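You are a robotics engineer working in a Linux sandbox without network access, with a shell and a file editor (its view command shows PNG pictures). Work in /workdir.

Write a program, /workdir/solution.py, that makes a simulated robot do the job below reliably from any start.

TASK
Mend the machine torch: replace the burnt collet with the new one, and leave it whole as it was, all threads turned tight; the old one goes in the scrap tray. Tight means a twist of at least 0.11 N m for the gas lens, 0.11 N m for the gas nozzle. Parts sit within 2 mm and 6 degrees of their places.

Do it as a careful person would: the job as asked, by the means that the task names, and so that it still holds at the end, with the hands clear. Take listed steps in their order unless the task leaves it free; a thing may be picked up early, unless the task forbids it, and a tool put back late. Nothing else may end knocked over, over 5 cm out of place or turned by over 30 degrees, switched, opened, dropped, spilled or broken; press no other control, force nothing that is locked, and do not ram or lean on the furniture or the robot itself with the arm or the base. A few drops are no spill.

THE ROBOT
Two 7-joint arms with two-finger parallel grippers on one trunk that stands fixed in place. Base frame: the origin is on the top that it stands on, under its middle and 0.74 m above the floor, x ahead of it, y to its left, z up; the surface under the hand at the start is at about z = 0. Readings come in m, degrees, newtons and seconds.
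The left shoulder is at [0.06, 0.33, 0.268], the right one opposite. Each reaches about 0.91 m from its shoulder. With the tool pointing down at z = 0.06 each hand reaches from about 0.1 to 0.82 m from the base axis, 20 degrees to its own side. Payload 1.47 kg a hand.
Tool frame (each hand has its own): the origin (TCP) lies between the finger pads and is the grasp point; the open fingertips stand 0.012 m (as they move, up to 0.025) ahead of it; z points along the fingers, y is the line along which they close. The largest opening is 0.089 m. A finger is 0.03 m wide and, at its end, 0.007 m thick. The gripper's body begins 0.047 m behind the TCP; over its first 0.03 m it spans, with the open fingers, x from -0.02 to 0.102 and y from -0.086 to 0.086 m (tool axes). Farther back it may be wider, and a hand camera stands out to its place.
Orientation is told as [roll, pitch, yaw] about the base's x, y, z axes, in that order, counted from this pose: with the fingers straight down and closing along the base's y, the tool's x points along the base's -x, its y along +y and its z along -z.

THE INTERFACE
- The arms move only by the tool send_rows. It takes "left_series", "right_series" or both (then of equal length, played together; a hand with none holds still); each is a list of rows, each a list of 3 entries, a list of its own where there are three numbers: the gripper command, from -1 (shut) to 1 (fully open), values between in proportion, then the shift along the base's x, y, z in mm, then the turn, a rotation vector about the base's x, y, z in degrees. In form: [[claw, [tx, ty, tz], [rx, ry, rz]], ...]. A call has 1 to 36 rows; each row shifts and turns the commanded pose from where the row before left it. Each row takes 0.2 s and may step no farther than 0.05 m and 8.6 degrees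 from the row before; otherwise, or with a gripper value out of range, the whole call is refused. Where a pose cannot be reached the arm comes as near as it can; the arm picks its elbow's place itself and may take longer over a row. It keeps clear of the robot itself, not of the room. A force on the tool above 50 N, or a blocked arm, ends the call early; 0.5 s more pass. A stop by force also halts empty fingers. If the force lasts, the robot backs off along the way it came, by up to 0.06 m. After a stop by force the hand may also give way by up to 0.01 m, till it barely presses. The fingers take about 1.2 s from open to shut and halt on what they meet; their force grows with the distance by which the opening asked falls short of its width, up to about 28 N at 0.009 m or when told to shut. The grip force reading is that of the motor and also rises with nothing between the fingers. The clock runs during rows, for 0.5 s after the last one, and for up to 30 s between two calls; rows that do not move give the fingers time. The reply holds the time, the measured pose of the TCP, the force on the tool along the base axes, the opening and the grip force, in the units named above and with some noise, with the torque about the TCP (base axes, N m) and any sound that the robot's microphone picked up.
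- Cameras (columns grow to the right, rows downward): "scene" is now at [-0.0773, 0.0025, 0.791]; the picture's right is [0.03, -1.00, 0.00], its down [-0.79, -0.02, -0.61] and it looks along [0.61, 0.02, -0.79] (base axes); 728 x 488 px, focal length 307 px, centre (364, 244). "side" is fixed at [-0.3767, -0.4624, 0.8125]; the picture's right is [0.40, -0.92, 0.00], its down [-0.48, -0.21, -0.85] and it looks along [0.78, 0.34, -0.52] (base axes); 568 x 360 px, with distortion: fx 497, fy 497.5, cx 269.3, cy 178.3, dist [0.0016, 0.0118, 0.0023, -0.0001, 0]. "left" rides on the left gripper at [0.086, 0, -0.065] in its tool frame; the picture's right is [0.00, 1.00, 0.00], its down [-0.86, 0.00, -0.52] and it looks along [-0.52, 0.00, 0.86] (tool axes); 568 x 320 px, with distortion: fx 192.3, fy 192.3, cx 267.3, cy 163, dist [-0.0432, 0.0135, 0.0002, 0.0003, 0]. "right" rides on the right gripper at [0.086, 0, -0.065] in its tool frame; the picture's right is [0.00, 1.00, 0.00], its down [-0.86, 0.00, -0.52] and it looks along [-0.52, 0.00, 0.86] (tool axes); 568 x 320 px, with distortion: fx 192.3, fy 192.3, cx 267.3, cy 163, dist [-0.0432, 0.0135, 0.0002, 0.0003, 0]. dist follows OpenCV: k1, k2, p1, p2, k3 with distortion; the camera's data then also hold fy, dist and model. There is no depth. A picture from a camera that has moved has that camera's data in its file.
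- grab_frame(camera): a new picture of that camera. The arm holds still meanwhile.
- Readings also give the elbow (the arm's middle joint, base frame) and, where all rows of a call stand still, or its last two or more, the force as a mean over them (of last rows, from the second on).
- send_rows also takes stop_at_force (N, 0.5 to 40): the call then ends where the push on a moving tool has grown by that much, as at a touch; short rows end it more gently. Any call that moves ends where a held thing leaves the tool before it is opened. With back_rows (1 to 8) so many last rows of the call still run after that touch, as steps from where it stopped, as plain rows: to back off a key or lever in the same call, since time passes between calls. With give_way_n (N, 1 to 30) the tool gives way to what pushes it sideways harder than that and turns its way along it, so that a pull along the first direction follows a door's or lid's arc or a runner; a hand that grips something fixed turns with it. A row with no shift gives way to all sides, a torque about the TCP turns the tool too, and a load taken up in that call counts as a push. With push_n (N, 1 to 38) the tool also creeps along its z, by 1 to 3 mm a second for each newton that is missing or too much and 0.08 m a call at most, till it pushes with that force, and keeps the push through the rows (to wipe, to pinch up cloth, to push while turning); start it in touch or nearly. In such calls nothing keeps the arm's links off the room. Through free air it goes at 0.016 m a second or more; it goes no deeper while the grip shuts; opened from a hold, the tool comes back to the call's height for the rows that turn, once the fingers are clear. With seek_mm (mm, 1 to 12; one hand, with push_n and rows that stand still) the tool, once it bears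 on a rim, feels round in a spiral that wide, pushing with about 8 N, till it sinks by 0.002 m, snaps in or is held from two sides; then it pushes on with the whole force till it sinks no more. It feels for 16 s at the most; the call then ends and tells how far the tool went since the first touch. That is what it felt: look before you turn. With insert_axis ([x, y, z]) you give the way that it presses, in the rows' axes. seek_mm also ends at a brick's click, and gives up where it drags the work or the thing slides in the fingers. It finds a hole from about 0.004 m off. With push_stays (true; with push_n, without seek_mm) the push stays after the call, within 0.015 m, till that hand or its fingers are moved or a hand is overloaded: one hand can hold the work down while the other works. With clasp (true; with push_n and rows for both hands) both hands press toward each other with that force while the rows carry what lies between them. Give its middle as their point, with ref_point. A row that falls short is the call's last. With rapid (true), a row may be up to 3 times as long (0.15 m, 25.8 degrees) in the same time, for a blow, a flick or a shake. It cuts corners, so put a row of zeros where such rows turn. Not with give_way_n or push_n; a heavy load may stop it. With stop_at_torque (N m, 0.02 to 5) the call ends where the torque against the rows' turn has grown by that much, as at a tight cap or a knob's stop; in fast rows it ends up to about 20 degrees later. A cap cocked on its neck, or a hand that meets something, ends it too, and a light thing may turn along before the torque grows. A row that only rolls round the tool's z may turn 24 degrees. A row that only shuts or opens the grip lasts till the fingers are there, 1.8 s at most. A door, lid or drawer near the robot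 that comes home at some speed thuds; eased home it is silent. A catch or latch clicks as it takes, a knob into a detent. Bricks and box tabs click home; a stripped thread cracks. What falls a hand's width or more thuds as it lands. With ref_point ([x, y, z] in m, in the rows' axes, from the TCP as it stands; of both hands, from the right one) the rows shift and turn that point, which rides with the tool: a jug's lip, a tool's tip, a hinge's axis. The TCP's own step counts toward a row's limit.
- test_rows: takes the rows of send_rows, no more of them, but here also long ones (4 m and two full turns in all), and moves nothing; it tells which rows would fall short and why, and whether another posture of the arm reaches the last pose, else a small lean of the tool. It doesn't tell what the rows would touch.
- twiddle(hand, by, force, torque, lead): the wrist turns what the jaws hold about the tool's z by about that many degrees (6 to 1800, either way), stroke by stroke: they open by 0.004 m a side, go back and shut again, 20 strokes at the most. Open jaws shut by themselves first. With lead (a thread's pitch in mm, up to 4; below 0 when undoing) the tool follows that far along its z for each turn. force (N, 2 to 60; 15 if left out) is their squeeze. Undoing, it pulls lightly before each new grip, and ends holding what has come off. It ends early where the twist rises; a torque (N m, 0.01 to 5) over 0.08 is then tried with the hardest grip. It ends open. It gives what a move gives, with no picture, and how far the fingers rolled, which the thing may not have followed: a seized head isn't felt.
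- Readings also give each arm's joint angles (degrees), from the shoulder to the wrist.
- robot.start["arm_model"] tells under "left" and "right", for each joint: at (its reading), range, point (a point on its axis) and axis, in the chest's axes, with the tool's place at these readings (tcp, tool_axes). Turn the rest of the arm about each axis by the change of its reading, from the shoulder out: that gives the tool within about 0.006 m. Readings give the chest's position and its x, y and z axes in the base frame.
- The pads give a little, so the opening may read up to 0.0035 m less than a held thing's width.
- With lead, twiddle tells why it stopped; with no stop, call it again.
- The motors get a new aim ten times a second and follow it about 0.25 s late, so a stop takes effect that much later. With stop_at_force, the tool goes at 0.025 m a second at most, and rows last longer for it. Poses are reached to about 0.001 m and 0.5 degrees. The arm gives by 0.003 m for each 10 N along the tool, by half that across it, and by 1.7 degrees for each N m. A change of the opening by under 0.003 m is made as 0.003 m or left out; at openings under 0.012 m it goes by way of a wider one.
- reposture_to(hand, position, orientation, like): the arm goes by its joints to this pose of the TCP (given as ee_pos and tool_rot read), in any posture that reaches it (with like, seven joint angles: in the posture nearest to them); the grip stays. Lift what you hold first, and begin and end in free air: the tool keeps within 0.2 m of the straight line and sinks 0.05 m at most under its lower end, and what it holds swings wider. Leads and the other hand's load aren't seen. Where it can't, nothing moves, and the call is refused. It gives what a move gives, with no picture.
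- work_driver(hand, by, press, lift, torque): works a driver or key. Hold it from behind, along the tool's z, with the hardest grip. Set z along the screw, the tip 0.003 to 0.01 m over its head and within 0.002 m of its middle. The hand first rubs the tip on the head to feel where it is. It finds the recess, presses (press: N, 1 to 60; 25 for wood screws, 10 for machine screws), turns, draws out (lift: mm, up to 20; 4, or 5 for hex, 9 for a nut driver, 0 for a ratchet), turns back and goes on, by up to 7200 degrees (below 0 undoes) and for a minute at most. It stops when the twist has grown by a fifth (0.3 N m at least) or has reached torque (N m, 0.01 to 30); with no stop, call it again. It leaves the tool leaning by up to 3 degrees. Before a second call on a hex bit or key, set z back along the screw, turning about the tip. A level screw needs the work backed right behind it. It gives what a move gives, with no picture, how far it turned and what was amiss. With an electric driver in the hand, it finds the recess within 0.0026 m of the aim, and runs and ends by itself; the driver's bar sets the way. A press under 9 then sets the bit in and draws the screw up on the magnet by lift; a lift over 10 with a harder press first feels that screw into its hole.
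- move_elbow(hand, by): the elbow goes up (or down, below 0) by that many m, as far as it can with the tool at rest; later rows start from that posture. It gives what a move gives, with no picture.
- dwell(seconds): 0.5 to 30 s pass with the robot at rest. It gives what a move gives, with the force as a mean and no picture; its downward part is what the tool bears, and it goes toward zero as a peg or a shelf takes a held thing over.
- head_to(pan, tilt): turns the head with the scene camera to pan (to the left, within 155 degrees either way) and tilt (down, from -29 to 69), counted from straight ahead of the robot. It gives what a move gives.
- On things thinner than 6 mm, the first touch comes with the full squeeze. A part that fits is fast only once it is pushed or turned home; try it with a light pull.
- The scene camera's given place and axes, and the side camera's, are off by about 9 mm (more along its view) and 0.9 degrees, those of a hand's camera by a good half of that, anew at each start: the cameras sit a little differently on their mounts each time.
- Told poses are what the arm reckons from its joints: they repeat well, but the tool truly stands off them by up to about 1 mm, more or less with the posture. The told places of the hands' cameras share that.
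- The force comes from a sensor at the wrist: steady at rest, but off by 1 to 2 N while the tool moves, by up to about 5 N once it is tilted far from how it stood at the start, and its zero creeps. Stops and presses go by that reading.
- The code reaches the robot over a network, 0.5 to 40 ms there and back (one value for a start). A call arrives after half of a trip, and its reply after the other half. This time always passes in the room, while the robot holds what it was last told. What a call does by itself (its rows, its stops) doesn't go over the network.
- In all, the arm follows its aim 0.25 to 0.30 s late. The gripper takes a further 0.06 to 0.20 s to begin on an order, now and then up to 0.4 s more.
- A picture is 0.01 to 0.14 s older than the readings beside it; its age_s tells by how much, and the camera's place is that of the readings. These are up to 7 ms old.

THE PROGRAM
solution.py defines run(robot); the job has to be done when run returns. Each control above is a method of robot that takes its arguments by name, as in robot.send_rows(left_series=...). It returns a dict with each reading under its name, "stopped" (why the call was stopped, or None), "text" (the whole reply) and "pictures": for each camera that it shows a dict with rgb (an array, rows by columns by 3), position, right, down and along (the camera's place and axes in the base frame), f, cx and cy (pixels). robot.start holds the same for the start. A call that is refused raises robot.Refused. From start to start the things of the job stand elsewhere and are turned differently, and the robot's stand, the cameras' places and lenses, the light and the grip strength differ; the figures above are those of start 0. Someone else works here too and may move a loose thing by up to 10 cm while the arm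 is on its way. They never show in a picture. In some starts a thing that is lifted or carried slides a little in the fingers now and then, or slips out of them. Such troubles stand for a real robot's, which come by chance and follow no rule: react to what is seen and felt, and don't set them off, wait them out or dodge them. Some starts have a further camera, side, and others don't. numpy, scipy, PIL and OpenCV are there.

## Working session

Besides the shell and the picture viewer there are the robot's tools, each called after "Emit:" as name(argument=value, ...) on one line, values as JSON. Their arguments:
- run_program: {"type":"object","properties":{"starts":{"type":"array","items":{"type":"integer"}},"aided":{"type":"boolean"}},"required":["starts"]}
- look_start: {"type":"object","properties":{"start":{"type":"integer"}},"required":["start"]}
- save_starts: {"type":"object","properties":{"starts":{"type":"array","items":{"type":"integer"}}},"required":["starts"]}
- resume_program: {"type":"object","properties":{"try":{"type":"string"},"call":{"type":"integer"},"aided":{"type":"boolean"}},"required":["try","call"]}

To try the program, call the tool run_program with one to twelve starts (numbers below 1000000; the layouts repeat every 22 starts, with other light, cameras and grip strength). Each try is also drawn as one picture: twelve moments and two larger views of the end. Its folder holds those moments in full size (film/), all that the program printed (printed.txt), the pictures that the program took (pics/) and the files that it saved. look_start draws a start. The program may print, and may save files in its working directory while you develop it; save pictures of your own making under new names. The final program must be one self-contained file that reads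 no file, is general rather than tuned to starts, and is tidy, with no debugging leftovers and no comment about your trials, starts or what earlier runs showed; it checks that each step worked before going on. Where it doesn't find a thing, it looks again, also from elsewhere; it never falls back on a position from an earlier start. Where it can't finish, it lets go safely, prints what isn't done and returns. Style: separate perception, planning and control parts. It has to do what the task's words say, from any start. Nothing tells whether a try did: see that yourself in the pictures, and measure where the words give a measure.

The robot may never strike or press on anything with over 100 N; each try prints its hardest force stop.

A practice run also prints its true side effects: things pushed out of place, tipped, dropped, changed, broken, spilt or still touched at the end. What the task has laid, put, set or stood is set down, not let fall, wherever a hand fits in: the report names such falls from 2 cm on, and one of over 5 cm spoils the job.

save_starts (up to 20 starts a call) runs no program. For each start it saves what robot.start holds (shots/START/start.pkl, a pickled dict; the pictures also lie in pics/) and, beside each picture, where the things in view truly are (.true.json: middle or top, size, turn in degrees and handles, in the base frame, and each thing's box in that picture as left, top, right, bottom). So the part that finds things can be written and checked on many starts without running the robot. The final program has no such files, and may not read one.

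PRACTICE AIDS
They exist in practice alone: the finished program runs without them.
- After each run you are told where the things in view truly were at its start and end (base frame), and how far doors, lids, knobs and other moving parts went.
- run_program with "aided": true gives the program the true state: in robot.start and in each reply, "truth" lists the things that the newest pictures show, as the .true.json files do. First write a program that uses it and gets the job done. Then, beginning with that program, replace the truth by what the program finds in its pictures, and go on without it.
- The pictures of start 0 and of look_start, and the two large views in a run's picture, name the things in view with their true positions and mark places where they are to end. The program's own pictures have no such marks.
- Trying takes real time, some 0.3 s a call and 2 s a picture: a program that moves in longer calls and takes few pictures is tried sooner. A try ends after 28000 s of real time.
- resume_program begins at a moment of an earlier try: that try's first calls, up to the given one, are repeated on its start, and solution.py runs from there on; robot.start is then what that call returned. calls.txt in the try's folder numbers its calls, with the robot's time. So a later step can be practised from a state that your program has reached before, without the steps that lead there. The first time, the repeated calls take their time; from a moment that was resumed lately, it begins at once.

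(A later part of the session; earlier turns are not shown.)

```bash
cd /workdir; cat src/d_view* src/e_fit* src/f1_find*
```

```text
# ----------------------------------------------------------------------------
# Perception
# ----------------------------------------------------------------------------

# For each colour: its hue, the tolerance of the hue, and the least and most saturation.
HUES = {"pink": (346, 14, 0.17, 0.55), "red": (2, 10, 0.4, 2), "copper": (22, 10, 0.3, 2),
        "brass": (42, 11, 0.3, 2), "blue": (216, 22, 0.3, 0.7), "navy": (218, 22, 0.58, 2)}


def balanced(rgb):
    """The picture scaled so that the grey bench, which fills most of it, is (1, 1, 1)."""
    image = np.asarray(rgb, np.float32)
    pixels = image[::3, ::3].reshape(-1, 3) + 1.0
    pixels = pixels[pixels.mean(1) > 0.5 * np.median(pixels.mean(1))]
    tint = pixels / pixels.mean(1, keepdims=True)
    grey = np.abs(tint - 1).max(1) < 0.2
    if np.count_nonzero(grey) > 100:
        pixels = pixels[grey & (tint[:, 2] >= np.median(tint[grey, 2]))]
    return image / np.median(pixels, axis=0)


def violet(image):
    """How much more violet each pixel is than its surroundings. It is nought on blue and on red."""
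    red, green, blue = cv2.split(cv2.GaussianBlur(image, (0, 0), 0.9))
    excess = np.maximum(blue - green - 2 * np.maximum(green - red, 0), 0)
    return cv2.morphologyEx(excess, cv2.MORPH_TOPHAT, np.ones((15, 15), np.uint8))


def colour_score(image, colour):
    """For each pixel of a balanced picture, a number that is over 0 where it has this colour."""
    smooth = cv2.GaussianBlur(image, (0, 0), 0.6)
    hue, saturation, value = cv2.split(cv2.cvtColor(smooth, cv2.COLOR_RGB2HSV))
    chroma = saturation * value
    if colour == "cream":
        red, green, blue = cv2.split(cv2.GaussianBlur(image, (0, 0), 0.9) + 0.02)
        tint = (np.minimum(red, green) - blue) / green + 0.07 * np.clip(value - 1.1, 0, 0.6)  # highlights pale
        return np.minimum.reduce([(tint - 0.045) / 0.03, (0.25 - saturation) / 0.1, (value - 0.5) / 0.2])
    if colour == "paper":  # cream, with whatever is printed on it
        score = colour_score(image, "cream")
        sheets = cv2.morphologyEx((score > 0).astype(np.uint8), cv2.MORPH_OPEN, np.ones((2, 2), np.uint8))
        borders, _ = cv2.findContours(sheets, cv2.RETR_EXTERNAL, cv2.CHAIN_APPROX_SIMPLE)
        return np.maximum(score, cv2.erode(cv2.drawContours(sheets, borders, -1, 1, cv2.FILLED), None) - 0.5)
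    if colour == "violet":
        return (violet(image) - 0.07) / 0.07
    if colour == "grey":
        return (0.2 - saturation) / 0.15
    if colour == "dark":
        return np.minimum((0.55 - value) / 0.2, (0.26 - chroma) / 0.08)
    if colour == "dim":  # narrow, and darker than what is round it
        red, _, blue = cv2.split(smooth)
        around = cv2.morphologyEx(red, cv2.MORPH_CLOSE, np.ones((13, 13), np.uint8))
        return np.minimum((0.8 - red / (around + 0.01)) / 0.2, (0.2 - red + blue) / 0.08)
    if colour == "wiry":  # narrow, and darker than what is round it or glinting
        red = smooth[..., 0]
        around = cv2.medianBlur(np.clip(100 * red, 0, 255).astype(np.uint8), 11) / np.float32(100)
        return (cv2.GaussianBlur(np.abs(red - around), (0, 0), 0.8) / (around + 0.2) - 0.05) / 0.08
    middle, tolerance, least, most = HUES[colour]
    score = np.minimum.reduce([(tolerance - np.abs(wrap(hue - middle))) / 5, (chroma - 0.09) / 0.06,
                               (saturation - least) / 0.15, (most - saturation) / 0.15])
    if colour == "brass":   # it is dark green where it mirrors the blue plate
        green = np.minimum.reduce([(55 - np.abs(hue - 100)) / 10, (chroma - 0.035) / 0.02,
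                                   (saturation - 0.14) / 0.06, (0.7 - value) / 0.2])
        return np.maximum(score, green)
    return score


class View:
    """A picture with its camera. `mount` is the camera's shift and turn from where it is told."""

    def __init__(self, picture, mount=None, own=()):
        self.image = balanced(picture["rgb"])
        axes = np.column_stack([picture["right"], picture["down"], picture["along"]])
        self.told = Pose(picture["position"], Rotation.from_matrix(axes).as_matrix())
        self.focal = np.array([picture["f"], picture.get("fy", picture["f"])])
        self.centre = np.array([picture["cx"], picture["cy"]])
        self.distortion = np.array(picture.get("dist", np.zeros(5)), float)
        self.own = list(own)
        self.masks = {}
        self.remount(np.zeros(6) if mount is None else mount)

    def remount(self, mount):
        self.camera = self.told * Pose(mount[:3], Rotation.from_rotvec(mount[3:]).as_matrix())

    def depth(self, points):
        return (np.asarray(points) - self.camera.place) @ self.camera.axes[:, 2]

    def project(self, points):
        local = (np.atleast_2d(points) - self.camera.place) @ self.camera.axes
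        flat = np.clip(local[:, :2] / np.maximum(local[:, 2:], 1e-3), -3, 3)
        x, y = flat.T
        k1, k2, p1, p2, k3 = self.distortion
        r2 = x * x + y * y
        swell = 1 + r2 * (k1 + r2 * (k2 + r2 * k3))
        bent = np.column_stack([x * swell + 2 * p1 * x * y + p2 * (r2 + 2 * x * x),
                                y * swell + 2 * p2 * x * y + p1 * (r2 + 2 * y * y)])
        return bent * self.focal + self.centre

    def rays(self, pixels):
        bent = (np.reshape(pixels, (-1, 1, 2)) - self.centre) / self.focal
        flat = cv2.undistortPoints(bent, np.eye(3), self.distortion).reshape(-1, 2)
        return np.column_stack([flat, np.ones(len(flat))]) @ self.camera.axes.T

    def lift(self, pixels, height):
        """Where the rays of these pixels meet the level plane at this height."""
        rays = self.rays(pixels)
        reach = (height - self.camera.place[2]) / np.minimum(rays[:, 2:], -1e-3)
        return self.camera.place + rays * reach

    def covers(self, pixels, margin=0):
        rows, columns = self.image.shape[:2]
        return np.all((pixels >= margin) & (pixels <= np.array([columns, rows]) - 1 - margin), axis=-1)

    def mask(self, colour):
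        """How much each pixel, from 0 to 1, is of this colour."""
        if colour not in self.masks:
            self.masks[colour] = np.clip(colour_score(self.image, colour) + 0.5, 0, 1).astype(np.float32)
        return self.masks[colour]

    def blobs(self, colour):
        """The middle and the area of each patch of this colour."""
        _, _, sizes, middles = cv2.connectedComponentsWithStats((self.mask(colour) > 0.5).astype(np.uint8))
        return [(middle, area) for middle, area in zip(middles[1:], sizes[1:, cv2.CC_STAT_AREA]) if area > 3]

    def stencil(self, pieces, window):
        """The part of each pixel that these pieces cover, within (left, top, right, bottom)."""
        left, top, right, bottom = window
        if not pieces:
            return np.zeros((bottom - top, right - left), np.float32)
        fine = 3 if (right - left) * (bottom - top) < 10000 else 1
        sheet = np.zeros(((bottom - top) * fine, (right - left) * fine), np.uint8)
        for piece in pieces:
            piece = piece[self.depth(piece) > 0.01]
            if len(piece) > 2:
                pixels = (self.project(piece) - (left, top) + 0.5) * fine - 0.5
                corners = np.round(np.clip(pixels, -2e4, 2e4) * 16).astype(np.int32)
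                cv2.fillConvexPoly(sheet, cv2.convexHull(corners), 255, shift=4)
        return cv2.resize(sheet, (right - left, bottom - top), interpolation=cv2.INTER_AREA) / np.float32(255)

    def window(self, pieces, margin, whole=False):
        """The rectangle round these pieces, `whole` or cut to the picture; None if they are out of it."""
        points = np.vstack(pieces)
        if self.depth(points).min() < 0.01:
            return None
        pixels, size = self.project(points), np.array(self.image.shape[1::-1])
        low, high = np.floor(pixels.min(0) - margin).astype(int), np.ceil(pixels.max(0) + margin).astype(int)
        if np.any(np.minimum(high, size) - np.maximum(low, 0) < 3):
            return None
        border = size // 4 if whole else 0
        return (*np.maximum(low, -border), *np.minimum(high, size + border))

    def showing(self, thing, pose, window):
        """The thing's pieces, placed, if any of it may fall in this window."""
        pieces = placed(thing.shape, pose)
        pixels = self.project(np.vstack(pieces))
        return pieces if np.all(pixels.max(0) > window[:2]) and np.all(pixels.min(0) < window[2:]) else []


def sample(image, pixels, blend=cv2.INTER_CUBIC):
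    """The image's values at a two-dimensional array of pixel positions."""
    pixels = pixels.astype(np.float32)
    return cv2.remap(image, pixels[..., 0], pixels[..., 1], blend, borderMode=cv2.BORDER_REPLICATE)


def crop(image, window):
    """This rectangle of the image, with zeros where it reaches beyond it."""
    left, top, right, bottom = window
    shift = np.float32([[1, 0, -left], [0, 1, -top]])
    return cv2.warpAffine(image, shift, (int(right - left), int(bottom - top)), flags=cv2.INTER_NEAREST)


def pieces_of(things):
    return [piece for thing, pose in things.items() for piece in placed(thing.shape, pose)]


def patches_of(thing):
    """Its (colour, pieces) pairs, with the flat marks last."""
    return [*thing.painted.items(), *thing.marks.items()]


def hiding(view, piece, others):
    """Those of the other pieces that may hide some of this one from the camera, which is above them all."""
    away = (piece.mean(0) - view.camera.place) * (1, 1, 0)
    low, far = piece[:, 2].min() + 0.0005, (piece @ away).max()
    return [other for other in others if other[:, 2].max() > low and (other @ away).min() < far]


def unlike(thing, pieces, pose):
    """The thing's pieces other than these, placed."""
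    return placed([piece for piece in thing.shape if not any(piece is own for own in pieces)], pose)


def likeness(view, thing, pose, others, slack=0.0):
    """How well the thing's colours fill its silhouette and end there, within `slack` of this pose.

    Returns the likeness from 0 to 1, the weight that it deserves, and where the thing fits best.
    """
    middle = pose(thing.middle)
    depth = view.depth(middle)
    reach = int(np.ceil(slack * view.focal[0] / max(depth, 0.05)))
    frame = view.window(placed(thing.shape, pose), 4, whole=True)
    if frame is None or not view.covers(view.project(middle)[0], -reach - 10):
        return 0.0, 0.0, pose
    wide = np.add(frame, (-reach, -reach, reach, reach))
    inside = crop(np.ones(view.image.shape[:2], np.float32), wide)
    neighbours = [piece for other in others.items() for piece in view.showing(*other, wide)]
    scores, weights = [], []
    for colour, pieces in patches_of(thing):
        alike = [piece for other, at in others.items() for piece in placed(other.painted.get(colour, ()), at)]
        free = inside * (1 - view.stencil(view.own + alike, wide))
        covers = neighbours + unlike(thing, pieces, pose)
        whole = [(piece, view.stencil([piece], frame)) for piece in placed(pieces, pose)]
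        drawn = np.max([cut * (1 - view.stencil(hiding(view, piece, covers), frame)) for piece, cut in whole], axis=0)
        around, seen = cv2.dilate(drawn, np.ones((7, 7), np.uint8)), crop(view.mask(colour), wide) * free
        shared, due, found = (cv2.matchTemplate(a, b, cv2.TM_CCORR)
                              for a, b in ((seen, drawn), (free, drawn), (seen, around)))
        scores.append(shared / (due + found - shared + 1.0))
        weights.append(np.sqrt(np.clip(due, 0, 400)) * (1.0 if not weights else 0.5))
        if len(weights) == 1:
            shown = due / (np.max([cut for _, cut in whole], axis=0).sum() + 1e-6)
    total = np.sum(weights, axis=0) + 1e-6
    score = np.sum(np.multiply(scores, weights), axis=0) / total
    offsets = np.hypot(*(np.indices(score.shape) - reach)) / max(reach, 1)
    row, column = np.unravel_index(np.argmax(score * np.minimum(2 * shown, 1) - 0.05 * offsets), score.shape)
    best = view.lift(view.project(middle) + (column - reach, row - reach), middle[2])[0]
    weight = weights[0][row, column] / 20 * np.clip(2 * shown[row, column] - 0.4, 0, 1)
    return float(score[row, column]), float(weight), pose.shifted(best - middle)


def within(pixels, hull, margin):
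    """Which pixels lie in this convex polygon, grown by the margin."""
    edges = np.roll(hull, -1, 0) - hull
    normals = np.column_stack([edges[:, 1], -edges[:, 0]])
    normals /= np.linalg.norm(normals, axis=1, keepdims=True) + 1e-9
    return np.all(pixels @ normals.T - (hull * normals).sum(1) < margin, axis=1)


def hull_of(view, piece):
    pixels = view.project(piece)
    order = cv2.convexHull(pixels.astype(np.float32), returnPoints=False)[:, 0]
    return order, pixels[order]


def outline(view, shape, pose, others):
    """Points on the shape's visible outline, in its own frame, and their normals in the picture."""
    pieces = placed(shape, pose)
    if view.window(pieces, 0) is None:
        return np.zeros((0, 3)), np.zeros((0, 2))
    hulls = [hull_of(view, piece) for piece in pieces]
    points, normals = [], []
    for piece, there, (order, hull) in zip(shape, pieces, hulls):
        edges = np.roll(hull, -1, 0) - hull
        lengths = np.linalg.norm(edges, axis=1) + 1e-9
        ends = np.cumsum(lengths)
        stations = np.arange(0.5, ends[-1], max(1.0, ends[-1] / 160))
        k = np.searchsorted(ends, stations)
        share = (1 - (ends[k] - stations) / lengths[k])[:, None]
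        spots = piece[order[k]] * (1 - share) + piece[np.roll(order, -1)[k]] * share
        facing = np.column_stack([edges[k, 1], -edges[k, 0]]) / lengths[k, None]
        pixels = view.project(pose(spots))
        shown = view.covers(pixels, 4)
        for _, other in hulls:
            if other is not hull:
                shown &= ~within(pixels + 0.7 * facing, other, 0.0)
        for cover in hiding(view, there, others) + view.own:
            if view.window([cover], 2) is not None:
                shown &= ~within(pixels + facing, hull_of(view, cover)[1], 1.0)
        points.append(spots[shown])
        normals.append(facing[shown])
    return np.vstack(points), np.vstack(normals)


def edge_offsets(view, colour, pixels, normals, reach):
    """How far along each normal the colour's edge lies, and whether there is one."""
    steps = np.arange(-reach - 2.0, reach + 2.01, 0.25)
    lines = pixels[:, None] + steps[:, None] * normals[:, None]
    strength = sample(view.mask(colour), lines)
    if reach > 2:
        profile, least = strength, 0.3
    else:
        colours = sample(view.image, lines)
        contrast = colours[:, np.abs(steps + 2) < 1].mean(1) - colours[:, np.abs(steps - 2) < 1].mean(1)
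        contrast /= np.linalg.norm(contrast, axis=1, keepdims=True) + 1e-6
        profile, least = (colours * contrast[:, None]).sum(2), 0.08
    fall = profile[:, :-6] - profile[:, 6:]
    middles = steps[3:-3]
    best = np.argmax(fall * (np.abs(middles) <= reach) * (1 - 0.4 * (middles / reach) ** 2), axis=1)
    best = np.clip(best, 1, len(middles) - 2)
    rows = np.arange(len(best))
    before, peak, after = fall[rows, best - 1], fall[rows, best], fall[rows, best + 1]
    nudge = np.clip(0.5 * (before - after) / np.minimum(before - 2 * peak + after, -1e-6), -1, 1)
    inside = strength[rows, np.maximum(best - 4, 0)]
    return middles[best] + 0.25 * nudge, (peak > least) & (inside > 0.3)


def fit_outline(views, thing, pose_from, spread, others, reaches, mount_from=None):
    """The unknowns that lay a thing's outline on the edges in the views, and the share of it that found one.

    `pose_from` makes the thing's pose from the unknowns, and `mount_from` the cameras' mount;
    `spread` is how far each unknown may stray from zero.
    """
    spread, patches, neighbours = np.array(spread, float), patches_of(thing), pieces_of(others)
    state = np.zeros(len(spread) + len(patches))  # the unknowns, then how much blur swells each patch

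    def settle(state):
        unknowns = spread * state[:len(spread)]
        for view in views if mount_from else ():
            view.remount(mount_from(unknowns))
        return unknowns, pose_from(unknowns)

    def misses(state, matches):
        pose = settle(state)[1]
        return np.concatenate([((view.project(pose(points)) - edges) * normals).sum(1) + 0.5 * state[len(spread) + k]
                               for view, k, points, normals, edges in matches])

    share = 0.0
    for reach in reaches:
        pose, matches, total = settle(state)[1], [], 0
        for k, (colour, shape) in enumerate(patches):
            covers = neighbours + unlike(thing, shape, pose)
            for view in views:
                points, normals = outline(view, shape, pose, covers)
                if len(points):
                    pixels = view.project(pose(points))
                    offsets, found = edge_offsets(view, colour, pixels, normals, reach)
                    edges = pixels + offsets[:, None] * normals
                    matches.append((view, k, points[found], normals[found], edges[found]))
                    total += len(points)
        if sum(len(match[2]) for match in matches) < 10:
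            return settle(state)[0], 0.0

        def cost(state):
            gaps = misses(state, matches) / (0.2 * reach)
            return np.concatenate([np.sign(gaps) * np.sqrt(np.log1p(gaps ** 2)), state])

        state = least_squares(cost, state, method="lm", max_nfev=12 * (len(state) + 1)).x
        share = np.count_nonzero(np.abs(misses(state, matches)) < 0.7) / total
    return settle(state)[0], share


def finger_pieces(tool, opening):
    """The fingers and their links, as the hand's own camera sees them."""
    tip = 0.0255 - 0.013 * (opening / 0.0887) ** 2

    def slab(side, half, near, far, *backs):
        return block((-half, half), side * (opening / 2 + np.array([near, far])), tip - np.array(backs))

    return [tool(piece) for side in (-1, 1) for piece in (
        slab(side, 0.0125, 0, 0.007, 0, 0.02), slab(side, 0.0145, 0, 0.0125, 0.019, 0.045),
        np.vstack([slab(side, 0.015, 0.002, 0.014, 0.04), slab(side, 0.02, 0.002, 0.034, 0.075)]))]


def agreement(views, thing, pose, others, slack):
    """The likeness over all the views that show the thing, and the pose that they agree on."""
    scores, weights, poses = zip(*(likeness(view, thing, pose, others, slack) for view in views))
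    say = np.multiply(weights, np.power(scores, 4)) / np.square([view.depth(pose.place) for view in views]) + 1e-9
    place = np.average([found.place for found in poses], axis=0, weights=say)
    return float(np.dot(scores, weights) / (np.sum(weights) + 0.02)), Pose(place, pose.axes)


def find(views, thing, others, near, radius, plausible=None, least=0.55):
    """Where on the bench the thing stands within the radius; None if it isn't seen."""
    rests = [Pose.level(0, 0, 0, yaw) for yaw in range(0, int(thing.symmetry) or 1, 10)]
    size, guesses, settled = np.sqrt(thing.areas.sum()), [], []
    for view in views:
        for pixel, area in view.blobs(thing.colour):
            spot = view.lift(pixel, thing.middle[2])[0]
            due = (size * view.focal[0] / max(view.depth(spot), 0.03)) ** 2
            if apart(spot, near) > radius or not 0.2 < area / due < 4:
                continue
            if any(apart(spot, other) < 0.3 * size for other in settled):
                continue
            for slack in (0.3 * size, 0.1 * size):
                poses = filter(plausible, (rest.shifted((spot - rest(thing.middle)) * (1, 1, 0)) for rest in rests))
                score, _, pose = max((likeness(view, thing, pose, others, slack) for pose in poses),
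                                     key=lambda result: result[0] * min(3 * result[1], 1), default=(0, 0, None))
                if score < least - 0.15:
                    break
                spot = pose(thing.middle)
            else:
                guesses.append(pose)
                settled += [spot] if score > 0.75 else []
    results = [agreement(views, thing, pose, others, 0.008) for pose in guesses]
    score, pose = max(results, key=lambda result: result[0], default=(0.0, None))
    return pose if score > least else None


NEAR, FAR = (3, 1.5, 1.5), (7, 4, 2, 1.5)      # how many pixels away edges are looked for, round by round


def measure(views, thing, pose, frame, spread, others, reaches=NEAR):
    """A thing's pose fitted to its outline, and the share of that found.

    `spread` is how far the given pose may be off: three shifts and three turns along the axes of `frame`.
    """
    spread = np.array(spread, float)

    def pose_from(unknowns):
        change = np.zeros(6)
        change[spread > 0] = unknowns
        nudge = Pose(change[:3], Rotation.from_rotvec(change[3:], degrees=True).as_matrix())
        return frame * nudge * frame.inverse() * pose

    unknowns, share = fit_outline(views, thing, pose_from, spread[spread > 0], others, reaches)
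    return pose_from(unknowns), share


def locate(views, thing, pose, others):
    """The best of several fits of a thing that rests on its ground near this pose, and its share."""
    spread = (0.005, 0.005, 0, 0, 0, 4.0 if thing.symmetry or not upright(pose) else 0)
    return max((measure(views, thing, start, Pose(start(thing.middle)), spread, others, reaches)
                for start in (pose, agreement(views, thing, pose, others, 0.015)[1]) for reaches in (NEAR, FAR)),
               key=lambda fit: fit[1])


def calibrate(views, thing, pose, others):
    """A hand camera's mount and a thing's pose, from views all round it; also the share of its outline found."""
    def pose_from(unknowns):
        return Pose.level(*pose.place[:2] + unknowns[6:8], 0, pose.yaw + unknowns[8])

    spread = [0.006] * 3 + [0.012] * 3 + [0.01, 0.01, 4.0]
    unknowns, share = fit_outline(views, thing, pose_from, spread, others, (7, 5, *NEAR), lambda values: values[:6])
    return unknowns[:6], pose_from(unknowns), share


def sighting_mount(view, seen, true):
    """The camera's turn that makes a point which it puts at `seen` lie in the direction of `true`."""
    a, b = view.told.inverse()([seen, true])
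    return np.concatenate([np.zeros(3), np.cross(a, b) / np.linalg.norm(a) / np.linalg.norm(b)])


def band_ray(view, expected):
    """The direction in which the held electrode's violet band is seen near this place; None if it isn't."""
    column, row = view.project(expected)[0].astype(int)
    window = (column - 12, row - 24, column + 13, row + 25)
    strength = crop(violet(view.image), window)
    rows, columns = np.indices(strength.shape)
    nearness = np.exp(-((rows - 24) / 24) ** 2 - ((columns - 12) / 6) ** 2)
    peak = np.unravel_index(np.argmax(strength * nearness), strength.shape)
    if strength[peak] * nearness[peak] < 0.04:
        return None
    weights = np.maximum(strength - 0.4 * strength[peak], 0) * (np.hypot(rows - peak[0], columns - peak[1]) < 5)
    return view.rays(np.add(window[:2], [np.average(index, weights=weights) for index in (columns, rows)]))[0]


def onto_ray(view, ray, frame, spread):
    """The likeliest shift, along the frame's axes and with this spread on each, that puts its origin on the ray."""
    start, way = frame.inverse()(view.camera.place) / spread, ray @ frame.axes / spread
    return spread * (start - way * (start @ way) / (way @ way))


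def electrode_in_hand(view, pose, tool, pressed):
    """The held electrode's pose, by its band. When it is pressed, it tips about the fingertips."""
    frame = Pose.level(*pose(BAND), tool.yaw)
    ray = band_ray(view, frame.place)
    if ray is None:
        return pose
    shift, slide = (onto_ray(view, ray, frame, np.array(spread)) for spread in ((4, 3, 1), (1, 8, 12)))
    if pressed:
        pivot = pose((0, 0, pose.inverse()(tool((0, 0, FINGER_REACH)))[2]))
        return Pose(pivot, swung(frame.place - pivot, frame(shift) - pivot)) * pose.shifted(-pivot)
    return pose.shifted(frame.axes @ (slide if abs(shift[0]) > 0.0018 and slide[2] < 0 else shift))


def part_in_hand(view, part, pose, tool, pressed, others):
    """The pose of any other held part, by its outline."""
    frame = Pose.level(*pose((0, 0, part.pinch)), tool.yaw)
    ahead, _, above = (view.camera.place - pose(part.middle)) @ frame.axes
    slope = ahead / max(above, 0.01)    # the shift that looks like a unit of slide

    def fit(start, shift=0.0, slide=0.0, lean=0.0):
        fitted, share = measure([view], part, start, frame, (shift, 0.0007, slide, 0, lean, 0), others, (4, 2, 1.5))
        return (fitted, share) if share > 0.35 else (pose, 0.0)

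    slid, share = pose, 0.0
    if slope > 0.35:
        slid, share = max((fit(pose.raised(-slide), slide=0.005) for slide in (0, 0.005, 0.010, 0.015)),
                          key=lambda result: result[1] + 4 * (result[0].place[2] - pose.place[2]))
    shift, lean = slope * (pose.place[2] - slid.place[2]), 0.0 if part.thread else 3.0
    shifted, rival = fit(pose.shifted(shift * frame.axes[:, 0]), shift=0.001, lean=lean * pressed)
    if slope < 2 and (shift < 0.0012 or rival > share + 0.15):
        return shifted
    return fit(slid, slide=0.002, lean=lean)[0] if lean else slid
```

```bash
cd /workdir; cat src/f2_fallen* src/f3_eyes*
```

```text
def evidence(view, colour, others):
    """For each pixel, from -1 to 1, how much it tells of a thing of this colour that is none of the others."""
    window = (0, 0, *view.image.shape[1::-1])
    alike = [pose(piece) for other, pose in others.items()
             for piece in (other.shape if other is LEAFLET or isinstance(other, Part)
                           else (*other.painted.get(colour, ()), *other.plain))]
    unsure = cv2.dilate(view.stencil(view.own + alike, window), np.ones((5, 5), np.uint8))
    hidden = view.stencil([piece for other in others.items() for piece in view.showing(*other, window)], window)
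    return np.pad(((1 - unsure) * np.maximum(2 * view.mask(colour) - 1, 0.7 * hidden - 1))[1:-1, 1:-1], 1)


def read(view, image, points):
    """The image's values where a two-dimensional array of points falls in the view."""
    pixels = view.project(points.reshape(-1, 3)).reshape(*points.shape[:-1], 2)
    return sample(image, pixels, cv2.INTER_LINEAR)


def sightings(views, thing, others):
    """The (vote, place) pairs at which the views agree on a patch of the thing's colour, the likeliest first."""
    size, found, spots = np.sqrt(thing.areas.sum()), [], []
    ball = 0.3 * size * np.vstack([np.eye(3), -np.eye(3), np.zeros(3)])
    signs = [(view, np.maximum(evidence(view, thing.colour, others), 0)) for view in views]
    for view, sign in signs:
        _, _, stats, middles = cv2.connectedComponentsWithStats((sign > 0.1).astype(np.uint8))
        for pixel, area in zip(middles[1:], stats[1:, cv2.CC_STAT_AREA]):
            ray = np.vstack([view.lift(pixel, height) for height in np.arange(0.002, 0.15, 0.002)])
            if 0.1 < area / (size * view.focal[0] / max(view.depth(ray[5]), 0.03)) ** 2 < 4:
                votes = np.mean([read(*other, ray[:, None] + ball).mean(1) for other in signs], axis=0)
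                votes *= 1 - 2 * ray[:, 2]
                found.append((votes.max(), np.average(ray, axis=0, weights=votes.astype(float) ** 8 + 1e-30)))
    for vote, spot in sorted(found, key=lambda entry: -entry[0]):
        if all(np.linalg.norm(spot - other) > 0.015 for _, other in spots):
            spots.append((vote, spot))
    return spots


class Hunt:
    """A random search for the pose, however turned, in which a thing near a spot best covers its colours."""

    def __init__(self, views, thing, spot, others):
        self.views, self.thing, self.spot = views, thing, spot
        self.signs = {colour: [evidence(view, colour, others) for view in views] for colour in thing.skin}
        self.neighbours = [(other, pose.inverse()) for other, pose in others.items()
                           if other.distance(pose.inverse()([spot])) < 0.07]
        self.chance = np.random.default_rng(0)

    def cover(self, middles, turns):
        """For each pose: the area in view that covers the right colour less the rest, and all of that area."""
        axes, covered, whole = turns.as_matrix().transpose(0, 2, 1), 0.0, 0.0
        for colour, (points, normals) in self.thing.skin.items():
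            points, normals = middles[:, None] + (points - self.thing.middle) @ axes, normals @ axes
            sunk = np.zeros(points[:, ::8].shape[:2], bool)
            for other, inward in self.neighbours:
                sunk |= other.distance(inward(points[:, ::8].reshape(-1, 3))).reshape(sunk.shape) < -0.0015
            for view, sign in zip(self.views, self.signs[colour]):
                toward = view.camera.place - self.spot
                facing = np.maximum(normals @ toward / np.linalg.norm(toward), 0)
                covered += (facing * read(view, sign, points)).sum(1) - 8 * sunk.sum(1)
                whole += facing.sum(1)
        return covered, whole

    def score(self, pose):
        return float(np.divide(*self.cover(pose([self.thing.middle]), Rotation.from_matrix([pose.axes])))[0])

    def best(self, count=2400):
        """Starts from many poses. Round by round, the better ones found families of poses ever nearer to them."""
        corners, size = np.vstack(self.thing.shape) - self.thing.middle, 1
        middles, turns = np.tile(self.spot, (count, 1)), Rotation.from_quat(self.chance.normal(size=(count, 4)))
        for stage in range(12):
            middles[:, 2] = np.maximum(middles[:, 2], -(corners @ turns.as_matrix()[:, 2].T).min(0) - 0.001)
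            families = self.cover(middles, turns)[0].reshape(-1, size)
            kept = np.argsort(-families.max(1))[:max(300 >> stage // 2, 12)]
            founders, size = kept * size + families.argmax(1)[kept], count // len(kept)
            parents, reach = np.repeat(founders, size), 0.8 ** stage * np.tile(np.linspace(0, 1, size), len(kept))
            shifts, spins = self.chance.normal(size=(2, len(parents), 3)) * reach[:, None]
            middles, turns = middles[parents] + 0.005 * shifts, Rotation.from_rotvec(0.3 * spins) * turns[parents]
        return Pose(middles[0], turns[0].as_matrix()) * Pose(-self.thing.middle)


def bare(part):
    """The part as it looks when all of it is in the open."""
    return BARE_ELECTRODE if part is ELECTRODE else part


def fallen_pose(views, part, spot, world):
    """The pose of a part that has come to rest near this spot, flat or leaning, and a score of up to 1."""
    others = world.without(part)
    hunt, options = Hunt(views, bare(part), spot, others), []
    spread = (0.002, 0.002, 0.002, 5, 5, 5 if part.symmetry else 0)
    for _ in range(3):
        free = hunt.best()
        middle = free(part.middle)
        flat = part.at_rest((*middle[:2], GROUNDS[world.bearer(middle)]), part.levelled(free, part.attitudes))
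        fits = [(free, 0.0), (flat, 0.0)] if part is ELECTRODE else [
            measure(views, part, free, Pose(middle, free.axes), spread, others), locate(views, part, flat, others)]
        options += [(hunt.score(pose) + share + favour, pose) for (pose, share), favour in zip(fits, (0, 0.15))]
    pose = max(options, key=lambda option: option[0])[1]
    return pose.raised(max(-part.bottom(pose), 0)), hunt.score(pose)


ORIGINAL_PARTS = (OLD_COLLET, ELECTRODE, LENS, NOZZLE, GUIDE)


class Eyes:
    """Takes the pictures, and keeps the world and the grips in line with them."""

    def __init__(self, robot, world):
        self.robot, self.world, self.mounts = robot, world, {}
        self.overview = None

    def view(self, camera, own=()):
        return View(self.robot.grab_frame(camera=camera)["pictures"][camera], self.mounts.get(camera), own)

    def hand(self, arm):
        own = finger_pieces(arm.tool, arm.opening)
        return self.view(arm.side, own)

    def scene(self, place):
        tilt = np.degrees(np.arctan2(0.8, np.hypot(*place[:2]) + 0.08))
        self.robot.head_to(pan=heading(place), tilt=float(min(tilt, 68)))
        return self.view("scene")

    def find_torch(self):
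        """Looks about with the head till it sees the torch, whose place is then known to a few centimetres."""
        whole = torch_with({part: Pose(part.seat) for part in ORIGINAL_PARTS})
        for bearing in (0, 45, -45, 90, -90):
            torch = Pose(turn("z", bearing) @ (0.5, 0, 0))
            for _ in range(2):
                self.overview = self.scene(torch.place)
                leaflet = find([self.overview], LEAFLET, {}, (0, 0), 1.1)
                torch = find([self.overview], whole, {LEAFLET: leaflet} if leaflet else {}, (0, 0), 1.0, least=0.5)
                if torch is None:
                    break
            else:
                self.world.update({TORCH: torch, **{part: torch * Pose(part.seat) for part in ORIGINAL_PARTS}})
                self.find_loose([self.overview], LEAFLET, torch.place, 0.7)
                return
        raise Trouble("the torch is nowhere to be seen")

    def calibrate(self, side, views):
        """Finds how this hand's camera sits on its mount, and tells whether that worked."""
        fitted, rough = self.world.fitted(), self.world[TORCH]
        torch, others = torch_with(fitted), self.world.without(TORCH, *fitted)
        pose = rough if self.mounts else find(views, torch, others, rough.place, 0.08, least=0.5)
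        if pose is None:
            return False
        mount, pose, share = calibrate(views, torch, pose, others)
        if share < 0.55:
            return False
        if not self.mounts:
            self.mounts["scene"] = sighting_mount(self.overview, rough(torch.middle), pose(torch.middle))
            self.overview.remount(self.mounts["scene"])
        self.mounts[side] = mount
        self.world.move(TORCH, pose)
        return True

    def find_loose(self, views, thing, near, radius, held=None, least=0.55):
        """Looks for a thing that stands on the bench, and tells whether it is found."""
        others = {**self.world.without(thing, *self.world.riders(thing)), **(held or {})}

        def faces_the_work(pose):
            return pose.inverse()(self.world[TORCH].place)[1] < 0

        pose = find(views, thing, others, near, radius, faces_the_work if thing is LEAFLET else None, least)
        if pose is None:
            return False
        pose = locate(views, thing, pose, others)[0]
        if thing is HOLDER:
            pose = max(pose, pose * Pose.level(0, 0, 0, 180),
                       key=lambda option: agreement(views, thing, option, others, 0.004)[0])
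        elif thing in self.world and thing.symmetry == 180 and abs(wrap(pose.yaw - self.world[thing].yaw)) > 90:
            pose = pose * Pose.level(0, 0, 0, 180)
        self.world.move(thing, pose)
        return True

    def leads(self, views, part, centre):
        """The spots round this centre at which a closer look may find the part."""
        spots = [pose(part.middle) for pose in self.world.sockets(part) if apart(pose.place, centre) < 0.08]
        spots += [spot for vote, spot in sightings(views, bare(part), self.world.without(part))
                  if vote > 0.2 and apart(spot, centre) < 0.35][:5]
        return [*spots[:3], np.array([*centre[:2], 0.002]), *spots[3:]]

    def find_part(self, views, part, spot):
        """Looks for a part near this spot, in a socket or however it has fallen, and tells whether it is found."""
        others = self.world.without(part)
        poses = [pose for pose in self.world.sockets(part) if apart(pose.place, spot) < 0.03]
        poses += [self.leaning(views)[0] for pose in poses if self.world.socket(pose) is HOLDER]
        score, pose = max(((agreement(views, part, pose, others, 0.002)[0], pose) for pose in poses),
                          key=lambda option: option[0], default=(0.0, None))
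        if score > 0.35:
            self.world[part] = pose
            return True
        for place in [place for vote, place in sightings(views, bare(part), others)
                      if vote > 0.5 and apart(place, spot) < 0.1][:3]:
            pose, score = fallen_pose(views, part, place, self.world)
            if score > 0.2:
                self.world[part] = pose
                return True
        return False

    def misses(self, view, thing, held=None):
        """Whether the view shows the thing's place without the thing."""
        others = {**self.world.without(thing), **(held or {})}
        pose = self.world[thing]
        score, weight, _ = likeness(view, thing if upright(pose) else bare(thing), pose, others, 0.005)
        return weight > 0.15 and score < 0.35

    def track(self, view, held=None):
        """Follows the things on the bench that someone has moved, and tells whether there are any."""
        moved = False
        for thing, pose in self.world.without(TORCH, LEAFLET).items():
            if upright(pose) and pose.place[2] < 0.002 and self.misses(view, thing, held):
                moved |= self.find_loose([view], thing, pose(thing.middle), 0.13, held, 0.65)
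        return moved

    def refine(self, views, thing, held=None):
        """Fits the place of a thing, or of the torch with what is on it, to these close views."""
        pose, parts = self.world[thing], self.world.fitted() if thing is TORCH else {}
        others = {**self.world.without(thing, *parts), **(held or {})}
        if thing is TORCH:
            pose, share = measure(views, torch_with(parts), pose, pose, (0.0015, 0.0015, 0, 0, 0, 0.5), others)
        else:
            pose, share = locate(views, thing, pose, others)
        if share > 0.35:
            self.world.move(thing, pose)
        return share > 0.35

    def leaning(self, views):
        """The pose of the electrode as it leans in the holder's hole, and the share of its outline found."""
        hole = self.world.small_hole()
        return measure(views, ELECTRODE, hole, hole.raised(HOLE_DEPTH / 2), (0.0003, 0.0003, 0, 3, 3, 0),
                       self.world.without(ELECTRODE), FAR)

    def measure_lean(self, views):
        """Notes how the electrode leans in the holder's hole, and tells whether it is there."""
        self.world[ELECTRODE], share = self.leaning(views)
        return share > 0.35

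    def check_grip(self, arm, view, pressed=False):
        """Corrects the grip by the picture. A part that has been `pressed` on something may lean.

        One picture can't tell a slide down from a shift toward the camera,
        so only a change that is too large for a shift counts as a slide.
        """
        pose = arm.tool * arm.grip
        found = (electrode_in_hand(view, pose, arm.tool, pressed) if arm.load is ELECTRODE
                 else part_in_hand(view, arm.load, pose, arm.tool, pressed, self.world))
        arm.grip = arm.tool.inverse() * found
```

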